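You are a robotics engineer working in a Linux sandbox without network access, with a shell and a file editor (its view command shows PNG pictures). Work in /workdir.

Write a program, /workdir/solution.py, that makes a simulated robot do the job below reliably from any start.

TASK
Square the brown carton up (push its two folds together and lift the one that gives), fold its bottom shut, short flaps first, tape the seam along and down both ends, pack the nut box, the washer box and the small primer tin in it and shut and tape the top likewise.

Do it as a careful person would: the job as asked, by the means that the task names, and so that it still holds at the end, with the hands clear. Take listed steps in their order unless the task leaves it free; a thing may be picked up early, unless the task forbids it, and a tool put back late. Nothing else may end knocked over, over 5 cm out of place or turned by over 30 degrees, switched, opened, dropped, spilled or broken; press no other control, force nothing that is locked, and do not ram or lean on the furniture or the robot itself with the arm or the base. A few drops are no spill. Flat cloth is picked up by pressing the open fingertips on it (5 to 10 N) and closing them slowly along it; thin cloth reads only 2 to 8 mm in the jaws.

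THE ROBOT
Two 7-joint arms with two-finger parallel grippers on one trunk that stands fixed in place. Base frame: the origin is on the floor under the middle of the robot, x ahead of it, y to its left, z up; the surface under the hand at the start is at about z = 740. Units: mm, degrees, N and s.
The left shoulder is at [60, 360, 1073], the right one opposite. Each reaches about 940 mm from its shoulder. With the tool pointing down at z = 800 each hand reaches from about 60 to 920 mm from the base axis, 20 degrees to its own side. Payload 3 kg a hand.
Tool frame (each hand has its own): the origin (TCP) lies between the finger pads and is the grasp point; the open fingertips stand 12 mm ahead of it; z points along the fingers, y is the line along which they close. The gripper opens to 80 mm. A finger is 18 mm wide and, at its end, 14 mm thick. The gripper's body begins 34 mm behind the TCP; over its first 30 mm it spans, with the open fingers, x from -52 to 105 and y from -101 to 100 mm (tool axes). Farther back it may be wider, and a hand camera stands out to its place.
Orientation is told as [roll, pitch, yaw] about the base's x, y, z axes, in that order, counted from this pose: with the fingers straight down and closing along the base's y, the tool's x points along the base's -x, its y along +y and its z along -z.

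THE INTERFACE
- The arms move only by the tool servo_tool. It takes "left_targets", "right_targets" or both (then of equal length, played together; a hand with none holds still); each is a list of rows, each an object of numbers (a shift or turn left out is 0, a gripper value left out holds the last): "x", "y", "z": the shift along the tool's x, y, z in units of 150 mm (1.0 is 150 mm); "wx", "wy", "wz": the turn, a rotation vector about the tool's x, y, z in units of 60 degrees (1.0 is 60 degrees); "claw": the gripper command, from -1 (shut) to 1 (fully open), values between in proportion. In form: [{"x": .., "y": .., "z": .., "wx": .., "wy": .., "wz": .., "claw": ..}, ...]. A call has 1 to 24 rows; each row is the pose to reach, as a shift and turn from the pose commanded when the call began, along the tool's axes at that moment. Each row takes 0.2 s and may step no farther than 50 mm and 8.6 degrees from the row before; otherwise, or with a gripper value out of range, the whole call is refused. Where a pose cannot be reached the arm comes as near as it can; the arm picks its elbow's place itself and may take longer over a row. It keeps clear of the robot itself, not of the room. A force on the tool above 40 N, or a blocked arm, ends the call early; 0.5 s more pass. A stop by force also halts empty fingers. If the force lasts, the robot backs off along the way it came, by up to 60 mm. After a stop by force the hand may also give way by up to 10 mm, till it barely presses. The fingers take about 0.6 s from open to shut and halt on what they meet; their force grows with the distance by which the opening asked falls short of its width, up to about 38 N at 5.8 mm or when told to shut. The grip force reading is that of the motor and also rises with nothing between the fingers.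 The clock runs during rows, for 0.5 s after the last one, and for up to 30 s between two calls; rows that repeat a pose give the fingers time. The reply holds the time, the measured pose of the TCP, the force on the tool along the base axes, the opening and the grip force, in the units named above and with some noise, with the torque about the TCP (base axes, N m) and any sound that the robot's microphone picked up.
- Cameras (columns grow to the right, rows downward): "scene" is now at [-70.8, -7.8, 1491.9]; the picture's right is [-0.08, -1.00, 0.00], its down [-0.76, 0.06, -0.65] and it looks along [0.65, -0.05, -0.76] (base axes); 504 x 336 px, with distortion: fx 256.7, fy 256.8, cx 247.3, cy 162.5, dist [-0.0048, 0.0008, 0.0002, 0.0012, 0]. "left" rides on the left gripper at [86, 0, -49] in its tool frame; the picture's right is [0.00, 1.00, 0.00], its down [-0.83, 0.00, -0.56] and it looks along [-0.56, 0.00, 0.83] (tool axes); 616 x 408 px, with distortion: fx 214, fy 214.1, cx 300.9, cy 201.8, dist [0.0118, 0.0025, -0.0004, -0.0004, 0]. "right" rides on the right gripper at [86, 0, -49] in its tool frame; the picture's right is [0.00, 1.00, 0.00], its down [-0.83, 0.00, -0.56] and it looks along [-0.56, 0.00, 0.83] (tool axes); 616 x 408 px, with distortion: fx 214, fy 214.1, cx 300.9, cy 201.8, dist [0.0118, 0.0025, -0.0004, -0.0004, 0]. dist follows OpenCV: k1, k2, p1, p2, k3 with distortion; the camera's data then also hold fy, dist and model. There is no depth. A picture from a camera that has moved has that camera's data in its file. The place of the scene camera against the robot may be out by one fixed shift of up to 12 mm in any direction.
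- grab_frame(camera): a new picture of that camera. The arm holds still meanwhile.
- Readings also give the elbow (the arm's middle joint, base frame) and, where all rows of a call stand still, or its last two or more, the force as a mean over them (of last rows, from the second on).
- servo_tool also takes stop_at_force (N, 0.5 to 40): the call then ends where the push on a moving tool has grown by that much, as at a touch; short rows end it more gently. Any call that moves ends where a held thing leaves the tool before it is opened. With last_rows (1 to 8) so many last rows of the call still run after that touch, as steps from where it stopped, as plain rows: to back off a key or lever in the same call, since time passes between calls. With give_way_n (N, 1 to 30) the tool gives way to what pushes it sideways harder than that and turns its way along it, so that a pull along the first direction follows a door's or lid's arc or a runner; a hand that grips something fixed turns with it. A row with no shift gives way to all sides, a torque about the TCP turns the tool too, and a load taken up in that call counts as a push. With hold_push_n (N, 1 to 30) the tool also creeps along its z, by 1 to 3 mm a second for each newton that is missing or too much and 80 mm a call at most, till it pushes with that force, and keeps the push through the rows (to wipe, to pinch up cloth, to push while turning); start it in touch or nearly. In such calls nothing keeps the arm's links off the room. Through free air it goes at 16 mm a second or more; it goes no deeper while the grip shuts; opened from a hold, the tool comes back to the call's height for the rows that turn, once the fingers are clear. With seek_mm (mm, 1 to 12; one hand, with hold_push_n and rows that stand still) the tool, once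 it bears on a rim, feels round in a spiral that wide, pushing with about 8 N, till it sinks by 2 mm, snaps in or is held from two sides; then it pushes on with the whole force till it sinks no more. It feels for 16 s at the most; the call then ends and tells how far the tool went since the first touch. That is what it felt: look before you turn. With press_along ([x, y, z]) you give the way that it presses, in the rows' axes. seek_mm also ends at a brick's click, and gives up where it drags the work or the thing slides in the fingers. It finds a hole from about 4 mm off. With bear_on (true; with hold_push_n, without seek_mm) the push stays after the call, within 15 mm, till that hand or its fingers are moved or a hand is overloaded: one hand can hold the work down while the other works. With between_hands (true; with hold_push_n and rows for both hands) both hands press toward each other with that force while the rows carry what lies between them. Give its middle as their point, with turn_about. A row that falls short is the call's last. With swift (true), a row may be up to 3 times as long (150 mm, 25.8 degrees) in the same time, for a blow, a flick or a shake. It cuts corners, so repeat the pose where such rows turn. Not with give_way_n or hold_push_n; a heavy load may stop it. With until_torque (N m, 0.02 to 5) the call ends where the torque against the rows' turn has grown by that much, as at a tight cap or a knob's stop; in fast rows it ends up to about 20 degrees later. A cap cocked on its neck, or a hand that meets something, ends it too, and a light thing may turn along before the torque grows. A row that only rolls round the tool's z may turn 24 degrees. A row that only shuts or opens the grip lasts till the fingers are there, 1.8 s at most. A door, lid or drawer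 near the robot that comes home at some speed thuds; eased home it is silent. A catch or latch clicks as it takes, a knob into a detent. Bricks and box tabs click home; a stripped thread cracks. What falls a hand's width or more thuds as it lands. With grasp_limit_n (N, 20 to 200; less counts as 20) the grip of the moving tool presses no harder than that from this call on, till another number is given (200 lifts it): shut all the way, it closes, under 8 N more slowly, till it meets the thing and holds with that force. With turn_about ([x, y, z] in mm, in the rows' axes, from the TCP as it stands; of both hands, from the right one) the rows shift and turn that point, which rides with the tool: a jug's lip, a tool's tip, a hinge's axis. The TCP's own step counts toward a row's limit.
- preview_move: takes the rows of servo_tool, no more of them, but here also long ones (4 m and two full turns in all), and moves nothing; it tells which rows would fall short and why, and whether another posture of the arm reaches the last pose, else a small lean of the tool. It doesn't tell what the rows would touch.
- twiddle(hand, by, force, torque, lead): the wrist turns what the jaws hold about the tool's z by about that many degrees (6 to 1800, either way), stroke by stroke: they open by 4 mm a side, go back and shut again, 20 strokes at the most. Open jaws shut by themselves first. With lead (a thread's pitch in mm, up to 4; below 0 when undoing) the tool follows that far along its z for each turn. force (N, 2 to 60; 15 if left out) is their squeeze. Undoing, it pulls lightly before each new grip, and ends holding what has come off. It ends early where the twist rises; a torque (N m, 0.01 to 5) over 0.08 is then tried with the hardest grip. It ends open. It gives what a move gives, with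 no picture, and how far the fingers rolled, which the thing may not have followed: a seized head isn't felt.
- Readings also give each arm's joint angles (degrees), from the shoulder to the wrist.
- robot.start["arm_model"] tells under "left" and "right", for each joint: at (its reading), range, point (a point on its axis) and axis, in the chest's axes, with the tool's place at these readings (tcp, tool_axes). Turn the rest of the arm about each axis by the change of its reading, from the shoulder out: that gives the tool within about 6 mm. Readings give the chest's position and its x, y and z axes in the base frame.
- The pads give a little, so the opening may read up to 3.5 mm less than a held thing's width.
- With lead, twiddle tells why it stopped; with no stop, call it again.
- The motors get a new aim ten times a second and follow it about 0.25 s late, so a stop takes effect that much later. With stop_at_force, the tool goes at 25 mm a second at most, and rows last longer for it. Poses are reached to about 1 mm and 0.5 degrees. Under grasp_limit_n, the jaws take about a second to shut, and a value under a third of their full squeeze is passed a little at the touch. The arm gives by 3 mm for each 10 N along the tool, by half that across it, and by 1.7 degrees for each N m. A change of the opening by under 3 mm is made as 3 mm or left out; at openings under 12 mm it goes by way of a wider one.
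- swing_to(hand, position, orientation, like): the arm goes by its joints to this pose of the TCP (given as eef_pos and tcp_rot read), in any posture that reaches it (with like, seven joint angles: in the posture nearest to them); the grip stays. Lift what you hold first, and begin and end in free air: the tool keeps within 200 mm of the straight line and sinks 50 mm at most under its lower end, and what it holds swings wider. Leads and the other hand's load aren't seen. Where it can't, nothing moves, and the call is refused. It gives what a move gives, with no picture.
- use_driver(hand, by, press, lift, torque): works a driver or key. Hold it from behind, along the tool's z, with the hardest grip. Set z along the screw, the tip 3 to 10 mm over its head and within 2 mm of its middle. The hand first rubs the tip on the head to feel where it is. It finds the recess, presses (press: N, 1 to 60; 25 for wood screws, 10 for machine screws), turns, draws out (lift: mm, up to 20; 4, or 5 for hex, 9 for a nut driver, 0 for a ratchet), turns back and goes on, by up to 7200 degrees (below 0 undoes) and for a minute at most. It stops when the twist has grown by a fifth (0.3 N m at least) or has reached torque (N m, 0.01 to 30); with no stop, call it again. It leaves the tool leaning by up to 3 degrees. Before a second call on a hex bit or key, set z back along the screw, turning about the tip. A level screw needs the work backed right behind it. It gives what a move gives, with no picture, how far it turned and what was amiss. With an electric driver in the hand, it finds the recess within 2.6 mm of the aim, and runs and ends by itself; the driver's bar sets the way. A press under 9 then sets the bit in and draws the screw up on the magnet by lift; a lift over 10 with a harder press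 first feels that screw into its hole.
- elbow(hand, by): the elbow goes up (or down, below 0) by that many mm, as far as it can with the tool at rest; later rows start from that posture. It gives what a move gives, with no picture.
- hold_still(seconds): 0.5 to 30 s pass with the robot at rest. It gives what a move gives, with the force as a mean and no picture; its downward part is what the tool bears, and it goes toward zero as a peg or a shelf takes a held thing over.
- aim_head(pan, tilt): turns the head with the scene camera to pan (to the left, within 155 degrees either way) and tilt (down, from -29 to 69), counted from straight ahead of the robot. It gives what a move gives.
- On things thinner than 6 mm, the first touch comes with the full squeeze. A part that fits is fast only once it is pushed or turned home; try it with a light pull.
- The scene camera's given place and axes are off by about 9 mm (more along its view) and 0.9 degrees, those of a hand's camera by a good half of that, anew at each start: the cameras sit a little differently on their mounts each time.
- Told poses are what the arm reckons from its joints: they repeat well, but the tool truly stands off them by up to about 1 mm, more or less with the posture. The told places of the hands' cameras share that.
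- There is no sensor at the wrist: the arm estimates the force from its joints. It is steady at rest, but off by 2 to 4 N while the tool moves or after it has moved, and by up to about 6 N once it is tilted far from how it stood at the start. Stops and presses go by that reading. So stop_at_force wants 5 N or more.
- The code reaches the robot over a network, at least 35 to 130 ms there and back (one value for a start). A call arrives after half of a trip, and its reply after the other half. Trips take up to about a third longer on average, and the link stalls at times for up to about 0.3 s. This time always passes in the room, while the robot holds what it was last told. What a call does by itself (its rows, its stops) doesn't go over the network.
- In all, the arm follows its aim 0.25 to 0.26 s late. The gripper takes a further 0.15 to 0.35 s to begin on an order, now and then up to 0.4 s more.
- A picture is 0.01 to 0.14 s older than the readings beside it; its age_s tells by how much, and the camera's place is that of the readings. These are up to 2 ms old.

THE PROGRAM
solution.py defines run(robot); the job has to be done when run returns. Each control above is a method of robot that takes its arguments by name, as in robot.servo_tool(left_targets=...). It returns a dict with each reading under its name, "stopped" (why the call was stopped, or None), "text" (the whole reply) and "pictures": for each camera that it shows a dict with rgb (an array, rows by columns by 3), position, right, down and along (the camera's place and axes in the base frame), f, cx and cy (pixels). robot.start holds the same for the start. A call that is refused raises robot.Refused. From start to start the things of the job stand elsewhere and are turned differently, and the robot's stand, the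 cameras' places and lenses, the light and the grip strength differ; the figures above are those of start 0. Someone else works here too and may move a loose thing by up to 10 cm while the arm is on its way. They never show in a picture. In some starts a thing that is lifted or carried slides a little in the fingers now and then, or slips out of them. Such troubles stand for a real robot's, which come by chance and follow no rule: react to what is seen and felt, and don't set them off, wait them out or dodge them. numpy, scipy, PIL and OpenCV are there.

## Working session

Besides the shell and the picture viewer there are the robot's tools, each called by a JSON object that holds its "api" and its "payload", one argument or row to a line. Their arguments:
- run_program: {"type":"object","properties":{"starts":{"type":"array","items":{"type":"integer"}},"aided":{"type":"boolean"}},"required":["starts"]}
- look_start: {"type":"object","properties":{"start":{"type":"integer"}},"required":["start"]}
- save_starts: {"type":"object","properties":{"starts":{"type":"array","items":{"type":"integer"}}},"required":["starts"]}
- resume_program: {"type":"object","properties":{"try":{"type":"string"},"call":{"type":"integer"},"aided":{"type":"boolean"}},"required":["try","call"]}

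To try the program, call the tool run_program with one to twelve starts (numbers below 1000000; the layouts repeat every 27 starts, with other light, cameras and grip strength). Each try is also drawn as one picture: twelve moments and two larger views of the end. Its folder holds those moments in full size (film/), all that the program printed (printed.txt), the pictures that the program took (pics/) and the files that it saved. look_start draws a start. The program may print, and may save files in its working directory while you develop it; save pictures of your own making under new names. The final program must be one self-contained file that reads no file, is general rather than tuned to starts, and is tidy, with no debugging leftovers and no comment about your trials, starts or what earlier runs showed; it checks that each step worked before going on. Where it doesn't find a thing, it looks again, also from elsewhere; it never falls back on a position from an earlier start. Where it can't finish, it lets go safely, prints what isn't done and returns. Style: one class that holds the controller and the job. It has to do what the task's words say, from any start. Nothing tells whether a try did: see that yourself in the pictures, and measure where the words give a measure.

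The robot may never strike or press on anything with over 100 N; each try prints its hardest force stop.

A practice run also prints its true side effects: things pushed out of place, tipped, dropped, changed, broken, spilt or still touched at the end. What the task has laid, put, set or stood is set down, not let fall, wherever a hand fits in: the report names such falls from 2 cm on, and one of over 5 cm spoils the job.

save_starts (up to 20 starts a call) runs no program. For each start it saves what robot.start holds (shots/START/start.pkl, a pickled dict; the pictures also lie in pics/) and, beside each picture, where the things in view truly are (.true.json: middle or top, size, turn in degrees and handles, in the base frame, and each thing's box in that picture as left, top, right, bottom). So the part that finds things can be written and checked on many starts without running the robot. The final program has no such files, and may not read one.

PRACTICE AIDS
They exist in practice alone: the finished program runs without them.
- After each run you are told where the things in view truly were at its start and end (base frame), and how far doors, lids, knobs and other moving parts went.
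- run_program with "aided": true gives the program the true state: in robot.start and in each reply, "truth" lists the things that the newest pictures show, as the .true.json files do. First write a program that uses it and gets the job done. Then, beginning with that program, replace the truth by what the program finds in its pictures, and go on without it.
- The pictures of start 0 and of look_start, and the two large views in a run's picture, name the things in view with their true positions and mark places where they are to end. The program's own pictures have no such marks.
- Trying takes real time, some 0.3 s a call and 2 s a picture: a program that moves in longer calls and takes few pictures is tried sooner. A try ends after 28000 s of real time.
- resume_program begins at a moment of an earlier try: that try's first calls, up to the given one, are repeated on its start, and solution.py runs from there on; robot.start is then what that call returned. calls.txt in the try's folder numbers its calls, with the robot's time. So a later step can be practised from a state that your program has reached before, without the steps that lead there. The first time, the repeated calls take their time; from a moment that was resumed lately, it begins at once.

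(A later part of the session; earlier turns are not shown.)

```bash
cd /workdir && head -c 28000 src/d_job.py
```

```text
    # ------------------------------------------------------------------ squaring up

    def axes(self, spot=None):
        """The middle of the carton's walls and its axes u and d, now or at another spot."""
        x, y, yaw = (self.carton if spot is None else spot)[:3]
        return np.array([x, y, TABLE + MIDDLE[self.stance]]), rot(Z, yaw) @ X, rot(Z, yaw) @ Y

    def stands_at(self, spot, tolerance):
        return np.all(np.abs(spot[:3] - self.carton[:3]) < tolerance)

    def follow(self, poses, settings, **options):
        """Move both hands through poses(side, *setting), for one setting after the other."""
        self.move({hand: [poses(side, *setting) for setting in settings]
                   for hand, side in SIDES.items()}, **options)

    def approach(self, poses, setting, opening):
        self.travel({hand: poses(side, *setting) for hand, side in SIDES.items()}, opening)

    @staticmethod
    def tip_on(point, normal, tool):
        """The pose in which the foremost edge of the fingertips touches a surface."""
        edge = np.clip(-(normal @ tool) / 0.12, -1, 1)
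        return point - tool @ (9 * edge[0], 14 * edge[1], TIP), tool

    @staticmethod
    def tips_on_wall(point, inward, camera_side, lean):
        """The pose in which both fingertips bear on a wall with their rubber."""
        back = 11 * cos(lean) + 9 * abs(sin(lean))
        place = point - back * inward + 11 * sin(lean) * camera_side
        return place, frame(inward, camera_side) @ rot(Y, -lean)

    def fold_pose(self, side, angle, squeeze=None, lift=0.0, spot=None):
        """A hand at its fold of the lying carton, when that is opened to `angle`."""
        middle, u, d = self.axes(spot)
        floor = middle - HALF_WIDE * Z + np.interp(angle, [20, 60], [0, 50]) * u
        wall = cos(angle) * u + sin(angle) * Z
        if squeeze is None:
            squeeze = np.interp(angle, [7, 15, 35], [11, 5, 0])
        if side < 0:
            tool = rot(d, np.interp(angle, [10, 50, 75, 115], [11, 5, 1.5, -2])) @ frame(-Z, -d)
            bite = np.interp(angle, [15, 35, 80, 92, 110, 130], [0, 3, 3, 4, 4, 1])
            point = (floor + (HALF_LONG - squeeze) * u + (2 * HALF_WIDE - bite) * wall
                     + (lift - np.interp(angle, [2, 20], [1.2, 0])) * Z)
            return point - tool @ (0, -40, TIP), tool
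        tool = rot(d, -8) @ frame(-Z, -u)
        if angle > 60:
            point = floor - HALF_LONG * u + 70 * wall + BOARD * np.cross(wall, d)
            return point - tool @ (-52, 0, -44), tool
        point = (floor + (squeeze - HALF_LONG - 2.5 * sin(angle)) * u
                 + (lift + np.interp(angle, [10, 20], [-1.5, 0.5])) * Z)
        return point - tool @ (-9, 0, TIP), tool

    def slide_flat(self):
        """Drag the flat carton under the fingertips to where there is room to open it."""
        origin = np.zeros(3)
        goal = self.best_spot(
            ((520, -300), (690, -40)), (-92, -88, -84), [(-120, -115), (290, -115)],
            [((-160, -50), (-125, 50)), ((-125, -140), (290, 145)), ((290, -110), (360, 55))],
            [("left", self.fold_pose(1, 60, spot=origin)),
             ("left", (np.array([-85, 26, TABLE + 330]), DOWN)),
             ("left", self.standing_pose(1, origin, 90, 0)),
             ("right", self.standing_pose(-1, (70, 0, 0), 90, 30))])
        start = self.carton[:3].copy()
        if self.stands_at(goal, (15, 12, 4)):
            return

        def pressing(side, share, height):
            middle, u, d = self.axes(start + share * (goal - start))
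            point = middle + (85 - 150 * side) * u - (35 + 55 * side) * d
            point[2] = TABLE + 2 * BOARD + TIP + height
            return point, frame(-Z, -side * u)

        self.approach(pressing, (0, 70), 60)
        self.confirm_carton()
        self.follow(pressing, [(0, 15)], step=20)
        self.follow(pressing, [(0, -2.5)], step=5)
        self.follow(pressing, [(share, -2.5) for share in np.linspace(0, 1, 10)], step=12)
        self.carton[:3] = goal
        self.follow(pressing, [(1, 50)], step=20)
        self.inspect()
        self.expect(self.stands_at(goal, (20, 16, 5)), "the carton did not follow")

    def square_up(self):
        """Push the folds together, lift the right one and crease the tube past square."""
        start, spot = np.clip(self.carton[RACK], 2, 60), self.carton[:3].copy()
        start = 2 if start < 7 else start
        u = self.axes()[1]
        spot[:2] -= np.interp(start, [20, 60], [0, 50]) * u[:2]

        def at_fold(side, angle, squeeze=None, lift=0.0):
            return self.fold_pose(side, angle, squeeze, lift, spot)

        self.approach(at_fold, (start, -8, 75), 80)
        self.confirm_carton()
        self.grip("left", 50)
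        self.follow(at_fold, [(start, -8, 20)], step=20)
        self.follow(at_fold, [(start, -8), (start,)], step=2.2)
        self.follow(at_fold, [(angle,) for angle in np.arange(start, 93, 3)], step=12)
        self.carton[:2], self.carton[RACK] = spot[:2] + 65 * u[:2], 77
        place, tool = self.aim["left"]
        self.move({"left": [(place - back * u + up * Z, tool)
                            for back, up in ((10, 0), (20, 50), (220, 150))]})
        self.move({"right": [at_fold(-1, angle) for angle in np.linspace(92, 128, 15)]})
        way = []
        for angle in np.linspace(128, 85, 15):
            place, tool = at_fold(-1, angle)
            ease = np.interp(angle, [85, 110, 130], [15, 7, 0])
            way.append((place + ease * (cos(angle) * u + sin(angle) * Z), tool))
        self.move({"right": way + [(way[-1][0] + 60 * Z, way[-1][1])]})
        self.inspect()
        self.expect(58 < self.carton[RACK] < 110, "the carton did not stay open")

    def standing_pose(self, side, spot, pitch, gap, lift=0.0):
        """A hand at an end wall of the tube, tipped by `pitch` from lying toward standing."""
        turn = rot(Z, spot[2]) @ rot(X, -pitch)
        height = TABLE + MIDDLE["lying"] * cos(pitch) + (MIDDLE["bottom up"] + 1) * sin(pitch)
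        place, tool = self.tips_on_wall(np.array([-side * (END + gap), 0, 18]), side * X,
                                        cos(40) * Z - sin(40) * Y, 15)
        return np.array([spot[0], spot[1], height + lift]) + turn @ place, turn @ tool

    def confirm_clamped(self):
        apart = unit(self.pose("left")[0] - self.pose("right")[0])
        push = (self.force("left") - self.force("right")) @ apart / 2
        self.expect(push > 5, "the carton is not between the hands")

    def stand_bottom_up(self):
        """Clamp the tube between both hands and stand it on its top flaps."""
        if self.stance == "bottom up":
            return
        spot = self.carton[:3].copy()
        overhang = 2 * HALF_WIDE * cos(self.carton[RACK])

        def beside(side, lift):
            return self.standing_pose(side, spot, 0, 20 + max(0, -side * overhang), lift)

        def clamping(side, pitch, gap, lift):
            return self.standing_pose(side, spot, pitch, gap, lift)

        self.approach(beside, (110,), 60)
        self.follow(beside, [(0,)], step=25)
        self.follow(clamping, [(0, -5.5, 0)], step=8)
        self.confirm_clamped()
        self.follow(clamping, [(pitch, -5.5, 12) for pitch in np.linspace(0, 90, 16)], step=25)
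        self.confirm_clamped()
        self.stance, self.carton[RACK] = "bottom up", 88
        self.follow(clamping, [(90, -5.5, 0), (90, 15, 0)], step=5)
        self.follow(clamping, [(90, 30, 10)])
        self.inspect()

    # ------------------------------------------------------------------ flaps

    def turn_carton(self, goal):
        """Lead the carton to another spot by its upright front flap."""
        start = self.carton[:3].copy()

        def at_flap(share, lift=0.0):
            middle, u, d = self.axes(start + share * (goal - start))
            return middle - (HALF_WIDE + 2) * d + (LONG_HINGE + 72 + lift) * Z, frame(-Z, u)

        if self.stands_at(goal, (8, 8, 3)):
            return
        aside = np.array([min(start[0], goal[0]), max(start[1], goal[1]) + 250, TABLE + 380])
        self.travel({"left": (aside, self.aim["left"][1]), "right": at_flap(0, 55)}, 60)
        self.move({"right": [at_flap(0)]}, step=15)
        self.expect(0.8 < self.grip("right", 0) < 8, "the front flap is not in the fingers")
        self.move({"right": [at_flap(share) for share in np.linspace(0, 1, 16)]}, step=20)
        self.carton[:3] = goal
        self.grip("right", 50)
        self.shift("right", 55 * Z)
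        self.inspect()
        self.expect(self.stands_at(goal, (15, 15, 6)), "the carton did not turn")

    def fold_short_flaps(self):
        """Push both short flaps in, well past level, so that they stay low when let go."""
        middle, u, d = self.axes()

        def pushing(side, angle, back=0.0, lift=0.0):
            out = -side * u
            lean = np.interp(angle, [0, 20, 50, 70, 95, 125], [0, 10, 28, 38, 38, 32])
            radius = np.interp(angle, [40, 60, 90, 125], [72, 58, 50, 42])
            along, normal = cos(angle) * Z - sin(angle) * out, cos(angle) * out + sin(angle) * Z
            hinge = middle + 26 * d + (HALF_LONG + back) * out + (SHORT_HINGE + lift) * Z
            return self.tip_on(hinge + radius * along + BOARD * normal, normal,
                               rot(d, -side * lean) @ frame(-Z, -d))

        self.approach(pushing, (0, 25, 50), 0)
        self.follow(pushing, [(0, 25), (0, 8)], step=20)
        self.follow(pushing, [(angle,) for angle in np.linspace(0, 128, 24)])
        self.carton[SHORT_FLAPS] = 61
        self.follow(pushing, [(100,), (85,), (70, 4, 10), (60, 8, 40), (60, 20, 110)])
        self.inspect()
        self.expect(self.carton[SHORT_FLAPS].min() > 48, "a short flap did not stay folded")

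    def fold_long_flaps(self):
        """Crease both long flaps over the short ones, which the right hand first holds down."""
        middle, u, d = self.axes()
        start = self.carton[BACK] if self.carton[BACK] > 8 else 0

        def holding_back_flap(angle, back=0.0, lift=0.0):
            turn = rot(u, angle)
            hinge = middle + HALF_WIDE * d + (LONG_HINGE + lift) * Z
            return (hinge + turn @ (-(106 + back) * u + BOARD / 2 * d + 72 * Z),
                    turn @ frame(sin(68) * u - cos(68) * Z, Z))

        def on_short_flaps(height):
            return self.tip_on(middle + (SHORT_HINGE + BOARD + height) * Z, Z,
                               rot(u, 26) @ frame(-Z, d))

        def on_front_flap(angle, back=0.0, lift=0.0):
            radius = np.interp(angle, [0, 30, 55], [80, 62, 56])
            along, normal = cos(angle) * Z + sin(angle) * d, sin(angle) * Z - cos(angle) * d
            hinge = middle + 15 * u - (HALF_WIDE + back) * d + (LONG_HINGE + lift) * Z
            return self.tip_on(hinge + radius * along + BOARD * normal, normal,
                               rot(u, 48) @ frame(-Z, d))

        self.travel({"left": holding_back_flap(start, 60, 40)}, 80)
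        self.move({"left": [holding_back_flap(start, 50), holding_back_flap(start)]}, 20, 36)
        self.expect(0.8 < self.grip("left", 0) < 8, "the back flap is not in the fingers")
        self.travel({"right": on_short_flaps(130)}, 80)
        if start < 20:
            self.move({"right": [on_short_flaps(55)]})
            self.move({"right": [on_short_flaps(-4)]}, step=8)
        self.move({"left": [holding_back_flap(angle) for angle in np.linspace(start, 45, 14)]})
        self.carton[FRONT:] = CREASED
        self.move({"right": [on_short_flaps(130), on_front_flap(0, 50, 90), on_front_flap(0, 30),
                             on_front_flap(0, 8)]}, opening=60)
        self.move({"right": [on_front_flap(angle) for angle in np.linspace(0, 95, 20)]})
        self.move({"left": [holding_back_flap(angle) for angle in np.linspace(45, 70, 6)]})
        self.move({"right": [on_front_flap(*setting) for setting in
                             ((75, 0, 3), (60, 0, 6), (45, 10, 10), (45, 60, 80))]})
        self.move({"left": [holding_back_flap(angle) for angle in np.linspace(70, 35, 6)]})
        self.grip("left", 36)
        self.move({"left": [holding_back_flap(35, 50), holding_back_flap(20, 60, 80)]})
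        self.inspect()
        self.expect(self.carton[[FRONT, BACK]].min() > 26, "a long flap did not stay folded")

    def on_seam(self, height, aside=0.0, spot=None):
        """The left hand with a finger on each long flap, at the near end of the seam."""
        middle, u, d = self.axes(spot)
        return self.tip_on(middle - 98 * u + aside * d + (LID + height) * Z, Z,
                           rot(d, -8) @ frame(-Z, -u))

    def on_back_flap(self, height, spot=None):
        """The left hand on the back flap, leaning out of the gun's way."""
        middle, u, d = self.axes(spot)
        return self.tip_on(middle + 50 * u + 62 * d + (LID + height) * Z, Z,
                           rot(u, -35) @ frame(-Z, d))

    def turn_for_taping(self):
        """Point the seam at the robot, where the gun can run all along it."""
        origin, in_hand = np.zeros(3), (-DOWN @ GUN_GRIP, DOWN)
        poses = [("left", self.on_seam(95, spot=origin)), ("left", self.on_back_flap(40, origin))]
        for stroke in ((END + 50, 40, 92), (-END - 12, -TAB, 15), (-END - 12, 0, 20)):
            poses.append(("right", self.tool_for(self.gun_pose(*stroke, origin), in_hand)))
        self.turn_carton(self.best_spot(
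            ((560, -190), (660, -120)), (-4, -1, 2, 5), [(-100, -85), (-100, 85)],
            [((-125, -125), (125, 125)), ((-35, -210), (35, 210)), ((125, -110), (200, 30))],
            poses))

    # ------------------------------------------------------------------ carrying

    @staticmethod
    def tool_for(pose, in_hand):
        """The tool's pose that brings a held thing to this pose."""
        tool = pose[1] @ in_hand[1].T
        return pose[0] - tool @ in_hand[0], tool

    def grasps(self, name, for_packing):
        """Ways to take a thing as it lies, as (awkwardness, pose) pairs."""
        pose, (length, _, height), found = self.things[name], SIZES[name], []
        if name == GUN:
            for lean in (0, 4, 8, 12):
                place = placed(pose, GUN_GRIP - lean / 6 * X)
                found.append((5 * lean, (place, pose[1] @ DOWN @ rot(Y, -lean))))
            return found
        leans = [(0, 0)] if for_packing else product((0, 10, 20, 30), (0, -10, 10))
        for heading, (lean, tilt) in product(range(0, 360, 15 if name == TIN else 180), leans):
            x = rot(Z, heading) @ pose[1][:, 0]
            ahead = 0 if name == TIN else min(53.5 - length / 2, 16) if for_packing else -lean / 2
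            place = pose[0] + ahead * x + (height - (4.5 if for_packing else 7)) * Z
            found.append((lean + 2.5 * abs(tilt) - 2 * x[1],
                          (place, frame(-Z, x) @ rot(X, tilt) @ rot(Y, lean))))
        return found

    def hovers(self, hand, pose):
        """Whether the hand already stands over this pose."""
        place, tool = self.aim[hand]
        return np.linalg.norm(place - pose[0] - HOVER) < 12 and np.abs(tool - pose[1]).max() < 0.1

    def choose_grasp(self, name, hand, for_packing=False):
        """The least awkward (pose, opening) that is in reach and touches nothing else."""
        heights, found = self.relief(7, name), []
        for opening in (min(80, SIZES[name][1] + 24), SIZES[name][1] + 12):
            opening = 45 if name == GUN else opening
            body = box_points(self.hand_boxes(opening))
            for cost, pose in self.grasps(name, for_packing):
                points = placed(pose, body)
                span = self.span(hand, pose[0], pose[1][:, 2])
                if span < SPAN[1] and np.all(points[:, 2] > heights[cells(points)] + 3):
                    cost += max(0, span - 680) - opening - 40 * self.hovers(hand, pose)
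                    found.append((cost, pose, opening))
        for _, pose, opening in sorted(found, key=lambda grasp: grasp[0]):
            joints, (low, high) = self.posture(hand, pose), np.transpose(self.arms[hand]["range"])
            if np.all((joints > low + 14) & (joints < high - 14)) and abs(joints[2]) < 30:
                return pose, opening
        return None

    def pick(self, name, hand, for_packing=False):
        """Go over a thing, make sure that it still lies there, grip and lift it."""
        for count in range(5):
            grasp = self.choose_grasp(name, hand, for_packing)
            self.expect(grasp, f"no hand can get at the {name}")
            (place, tool), opening = grasp
            if count and self.hovers(hand, (place, tool)):
                break
            self.travel({hand: (place + HOVER, tool)}, 80)
            self.locate(name, hand)
        else:
            raise RuntimeError(f"the {name} is not where it was seen")
        self.move({hand: [(place + 60 * Z, tool), (place + 30 * Z, tool)]}, 15, opening)
        self.move({hand: [(place, tool)]}, step=5, stop_at_force=10)
        self.expect(not self.readings["stopped"], f"the fingers came down on the {name}")
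        width = HANDLE if name == GUN else SIZES[name][1]
        self.expect(abs(self.grip(hand, 0, 200 if name == GUN else 26) - width) < 5,
                    f"the {name} is not in the fingers")
        origin, axes = self.things.pop(name)
        if name == GUN and not self.gun_home:
            self.gun_home = origin, axes
        self.held[hand] = name, ((origin - place) @ tool, tool.T @ axes)
        self.shift(hand, 30 * Z, step=8)

    def lower(self, hand, pose, opening):
        """Lower the held thing to a pose, or till it touches down sooner, and let it go."""
        self.move({hand: [(pose[0] + 16 * Z, pose[1])]}, step=15)
        self.move({hand: [pose]}, step=4, stop_at_force=9)
        self.part_with(hand)
        self.grip(hand, opening)

    def put_down(self, hand, pose):
        """Set the held thing down on the table."""
        name, in_hand = self.held[hand]
        place, tool = self.tool_for(pose, in_hand)
        self.travel({hand: (place + (85 if name == GUN else 40) * Z, tool)})
        self.lower(hand, (place, tool), 45 if name == GUN else SIZES[name][1] + 20)
        self.things[name] = pose
        if name == GUN:
            self.gun_home = None
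        self.shift(hand, HOVER, step=25)
        self.locate(name, hand)

    def free_place(self, hand):
        """A pose for the held thing on an open part of the table, handy for the left hand."""
        name, in_hand = self.held[hand]
        place, tool = self.tool_for(standing(0, 0, 0), in_hand)
        heading = np.degrees(np.arctan2(tool[1, 0], tool[0, 0]))
        corners = (-55, -65), (55, 65)
        return standing(*self.best_spot(
            ((470, 125), (810, 305)), np.array([165, 180, 195]) - 20 * SIDES[hand] - heading,
            box_points([corners], 999), [corners],
            [(hand, (place, tool)), ("left", (TABLE * Z, DOWN))], name))

    def bring_near(self, name):
        """See that a thing is out of the carton's lane and open to the left hand from above."""
        flat = self.stance == "lying"
        for _ in range(4):
            place = self.things[name][0]
            in_lane = place[1] < LANE_EDGE
            if not flat:
                self.turn_carton(self.spot_aside() if in_lane else self.spot_for_packing())
            if not in_lane and self.choose_grasp(name, "left", True):
                return
            apart = {other: np.linalg.norm(pose[0] - place) for other, pose in self.things.items()}
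            nearby = [other for other in apart if other in GOODS and apart[other] < 130]
            choices = product(sorted(nearby, key=apart.get), SIDES if flat else ["left"])
            possible = (choice for choice in choices if self.choose_grasp(*choice))
            other, hand = next(possible, (name, "left"))
            self.park(*SIDES.keys() - {hand})
            self.pick(other, hand)
            self.put_down(hand, self.free_place(hand))
            self.park(hand)
        raise RuntimeError(f"the {name} stays out of reach")

    # ------------------------------------------------------------------ taping

    def gun_pose(self, along, height, slope, spot=None):
        """The gun with its roller over the seam and its handle raised by `slope` toward -u."""
        middle, u, d = self.axes(spot)
        axes = frame(-d, cos(slope) * u - sin(slope) * Z)
        return middle + along * u + (LID + height) * Z - axes @ ROLLER, axes

    def roll(self, *strokes, step=8):
        """Lead the held gun through poses given as for gun_pose."""
        in_hand = self.held["right"][1]
        self.move({"right": [self.tool_for(self.gun_pose(*stroke), in_hand)
                             for stroke in strokes]}, step)
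        self.expect(self.readings["right_opening"] < HANDLE + 3, "the roller is caught")

    def press_roller(self, stroke, way):
        """Feel for the carton with the roller; give how far along `way` it begins to bear."""
        normal, unloaded = -way[0] * self.axes()[1] - way[1] * Z, self.force("right")
        for distance in np.arange(2, 24, 1.5):
            self.roll(stroke + distance * np.array(way), step=4)
            push = (self.force("right") - unloaded) @ normal
            if push > 4.5:
                return distance - push / 3
        raise RuntimeError("the roller does not bear on the carton")

    def hold_down(self, pose, unloaded):
        """Press the left hand on the long flaps, a little farther if they give."""
        for extra in (0, 1.5, 3, 5):
            self.move({"left": [(pose[0] - extra * Z, pose[1])]}, step=8)
            if (self.force("left") - unloaded)[2] > 6:
                return
        raise RuntimeError("the left hand does not bear on the carton")

    def tape_far_end(self):
        """Roll the tape up the far wall and over the edge onto the seam."""
        beyond = self.gun_pose(END + 32, 40, 90)
        self.travel({"right": self.tool_for(beyond, self.held["right"][1])})
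        self.check_hold("right")
        self.roll((END + 32, 30, 90), (END + 24, -TAB, 88), step=20)
        # Pushed across, the gun gives in the fingers and bears well only while it is pushed deeper.
        height, along = -TAB, END + 3
        while height < -10:
            self.roll((END + 9, height, 87), (along, height, 87), (along - 6, height + 17, 87),
                      step=4)
            if "rip" in self.heard or along < END - 1:
                height += 17
            else:
                along -= 3
        self.roll((END + 16, -4, 87), (END + 14, 22, 90), (END - 8, 22, 92))
        longer = 22 - ROLLER_RADIUS - self.press_roller((END - 8, 22, 92), (0, -1, 0))
        origin, axes = self.held["right"][1]
        self.held["right"] = GUN, (origin + longer * axes[:, 0], axes)
        self.roll((END - 40, 8.5, 92))
        self.roll((50, 8.5, 92))

    def tape_near_end(self):
        """Roll the tape on along the seam and down the near wall, and tilt the gun to cut it."""
        self.roll((-40, 8.5, 65), (-80, 8, 45), (-110, 6.5, 30), step=12)
        self.roll((2 - END, 7.5, 25), (-END - 6, 7, 20), (-END - 10.5, 2, 20),
                  (-END - 12.5, -5, 20), (-END - 15, -16, 18))
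        wall = self.press_roller((-END - 15, -16, 18), (1, 0, 0)) - END - 15
        self.roll((wall + 2.5, -24, 17), (wall + 3.5, -TAB, 15), step=5)
        for slopes in ((27, 39, 48), (51,), (54,)):
            self.roll(*[(wall + slope / 7, -TAB, slope) for slope in slopes], step=15)
            if "snap" in self.heard:
                break
        self.roll((-END - 32, -TAB, 48), step=15)

    def run_gun(self):
        """Tape the seam in one run, with the left hand stepping aside on the way."""
        (_, u, d), (place, tool) = self.axes(), self.aim["left"]
        self.tape_far_end()
        self.move({"left": [(place + 40 * Z - 20 * u, tool), (place + 50 * Z + 160 * d, tool)]})
        self.travel({"left": self.on_back_flap(40)}, 76)
        self.hold_down(self.on_back_flap(-7), self.force("left"))
        self.tape_near_end()
        self.shift("right", 60 * Z - 20 * u - 150 * d)
        self.shift("left", 60 * Z)

    def tape_seam(self):
        """Hold the long flaps shut with the left hand, tape them and put the gun back."""
        if not self.seam_taped():
            between = FLAP * (sin(self.carton[FRONT]) - sin(self.carton[BACK])) / 2
            self.travel({"left": self.on_seam(95, between),
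                         "right": (self.things[GUN][0] + 220 * Z - 60 * X, DOWN)}, 80)
            self.locate(GUN, "right")
            unloaded = self.force("left")
            self.move({"left": [self.on_seam(37)]}, step=10)
            self.move({"left": [self.on_seam(22)]}, 8, 56)
            self.hold_down(self.on_seam(-4.5), unloaded)
            self.carton[FRONT:] = SHUT
            self.pick(GUN, "right")
            self.run_gun()
        elif self.gun_home:
            self.pick(GUN, "right")
        if self.gun_home:
            self.put_down("right", self.gun_home)
        self.expect(self.seam_taped(), "the tape does not cover the seam and both ends")

    # ------------------------------------------------------------------ packing

    def turn_upright(self):
        """Clamp the long walls between both hands and roll the carton onto its taped bottom."""
        if self.stance == "upright":
            return
        x, y, yaw = self.carton[:3]
        half_high = (MIDDLE["bottom up"] + LID) / 2 + 1

        def clamping(side, roll, gap, lift):
            turn = rot(Z, yaw) @ rot(Y, roll)
            height = TABLE + abs(cos(roll)) * half_high + sin(roll) * END + lift
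            place, tool = self.tips_on_wall(
                np.array([0, side * (HALF_WIDE + BOARD + gap), 24]), -side * Y, -Z,
                np.interp(roll, [0, 90, 180], [-12, 0, 16]))
            return np.array([x, y, height]) + turn @ place, turn @ tool

        self.approach(clamping, (0, 50, 120), 70)
        self.follow(clamping, [(0, 20, 60), (0, 12, 0)], step=25)
        self.follow(clamping, [(0, -6, 0), (0, -6, 10)], step=7)
        self.confirm_clamped()
        self.follow(clamping, [(roll, -6, 10 + 20 * sin(roll)) for roll in np.linspace(0, 180, 29)],
                    step=25)
        self.confirm_clamped()
        self.stance, self.carton = "upright", np.r_[x, y, yaw, 90, OPEN]
        self.follow(clamping, [(180, -6, 0), (180, 12, 0)], step=5)
        self.follow(clamping, [(180, 18, 40), (180, 60, 160)])
        self.inspect()

    def packing_pose(self, side, across, height, spot=None):
        """The left hand in the carton, toward one long wall, with its camera toward the other."""
        middle, _, d = self.axes(spot)
        return (middle + side * across * d) * (1, 1, 0) + (TABLE + height) * Z, frame(-Z, -side * d)

    def spot_for_packing(self):
        """A spot for the open carton within reach of the left hand, clear of the goods."""
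        poses = [("left", self.packing_pose(side, 25, 232, np.zeros(3))) for side in (-1, 1)]
        return self.best_spot(((490, -230), (670, -110)), (-82, -76, -70), [(-80, -60), (80, -60)],
                              [((-END - 65, -90), (END, 90))], poses)

    def spot_aside(self):
        """A spot for the open carton that leaves the hand room at a thing fallen beside it."""
        return self.best_spot(((490, -380), (670, -240)), [-82], [(-80, -60), (80, -60)],
                              [((-END - 100, -110), (END, 110))], [])

    def pack(self, name):
        """Set the boxes end to end between the short bottom flaps, and the tin on the nut box."""
        if name not in self.things:
            return
        side = 1 if name == WASHERS else -1
        self.bring_near(name)
        self.park("right")
        self.pick(name, "left", True)
        hang = self.held["left"][1][0][2]
        rim = LID + LONG_HINGE + FLAP
     
```

```bash
cd /workdir && tail -c +28001 src/d_job.py
```

```text
   self.travel({"left": self.packing_pose(side, 21, rim + hang + 12)})
        self.check_hold("left")
        ahead, _, hang = self.held["left"][1][0] * (-1, 1, 1)
        across = 28 if name == TIN else HALF_WIDE - 2.5 - SIZES[name][0] / 2 - ahead
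        self.expect(21 < across < 36, f"the {name} has slid in the fingers")
        across = min(across, 31)
        floor = BOARD + (SIZES[NUTS][2] if name == TIN else 0)
        self.move({"left": [self.packing_pose(side, across - 8, rim + hang + 8),
                            self.packing_pose(side, across - 8, rim + 5),
                            self.packing_pose(side, min(across + 1, 27), rim - 30),
                            self.packing_pose(side, min(across + 1, 27), rim - 55),
                            self.packing_pose(side, across, rim - 75)]}, step=12)
        # Any lower than this, the wrist would lean on the tips of the flaps.
        lowest = rim - 152
        self.lower("left", self.packing_pose(side, across, max(floor + hang, lowest)),
                   SIZES[name][1] + 16)
        self.move({"left": [self.packing_pose(side, 27, 120), self.packing_pose(side, 20, 230)]},
                  step=30)
        self.expect(self.confirm_packed(name), f"the {name} is not in the carton")

    # ------------------------------------------------------------------ the job

    @staticmethod
    def expect(condition, complaint):
        if not condition:
            raise RuntimeError(complaint)

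    def steps(self):
        """The job as (what it achieves, method, arguments)."""
        def shutting(end):
            return [(f"fold the short {end} flaps", self.fold_short_flaps),
                    (f"turn the {end} seam toward the robot", self.turn_for_taping),
                    (f"fold the long {end} flaps", self.fold_long_flaps),
                    (f"tape the {end}", self.tape_seam)]

        return [("find the things", self.survey),
                *[(f"bring the {name} within reach", self.bring_near, name) for name in GOODS],
                ("make room for the carton", self.slide_flat),
                ("square the carton up", self.square_up),
                ("stand the carton bottom up", self.stand_bottom_up),
                *shutting("bottom"),
                ("turn the carton upright", self.turn_upright),
                *[(f"pack the {name}", self.pack, name) for name in GOODS],
                *shutting("top")]

    def let_go(self):
        """Set down what is held, open the fingers and draw the hands back."""
        for hand in sorted(SIDES, key=lambda hand: hand not in self.held):
            self.aim[hand] = self.pose(hand)
            if hand not in self.held:
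                opening = self.readings[hand + "_opening"]
                if opening > 0.8 and self.readings[hand + "_grip_force"] > 8:
                    self.grip(hand, min(80, opening + 25))
                self.shift(hand, 25 * Z - 40 * self.aim[hand][1][:, 2], step=15)
            elif self.held[hand][0] == GUN:
                self.shift(hand, 30 * Z, step=8)
                self.put_down(hand, self.gun_home)
            else:
                self.put_down(hand, self.free_place(hand))

    def recover(self):
        """After a mishap: let go safely and see afresh how things lie."""
        self.let_go()
        for name, hand in list(self.unseen.items()):
            if not (name in GOODS and self.stance == "upright" and self.confirm_packed(name)):
                self.locate(name, hand)
        self.inspect()

    def attempt(self, purpose, step, *arguments):
        """Try a step up to eight times, and tell whether it worked."""
        for count in range(8):
            try:
                if count and step not in (self.survey, self.let_go, self.park):
                    self.recover()
                step(*arguments)
                return True
            except (RuntimeError, ValueError, self.robot.Refused) as trouble:
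                print(f"Trying to {purpose}: {trouble}.")
        return False

    def work(self):
        steps = self.steps()
        while steps and self.attempt(*steps[0]):
            steps.pop(0)
        if steps:
            self.attempt("let go", self.let_go)
        self.attempt("clear the hands", self.park, *SIDES)
        print("Not done: " + "; ".join(step[0] for step in steps) if steps else "All done.")


def run(robot):
    CartonPacker(robot).work()
```

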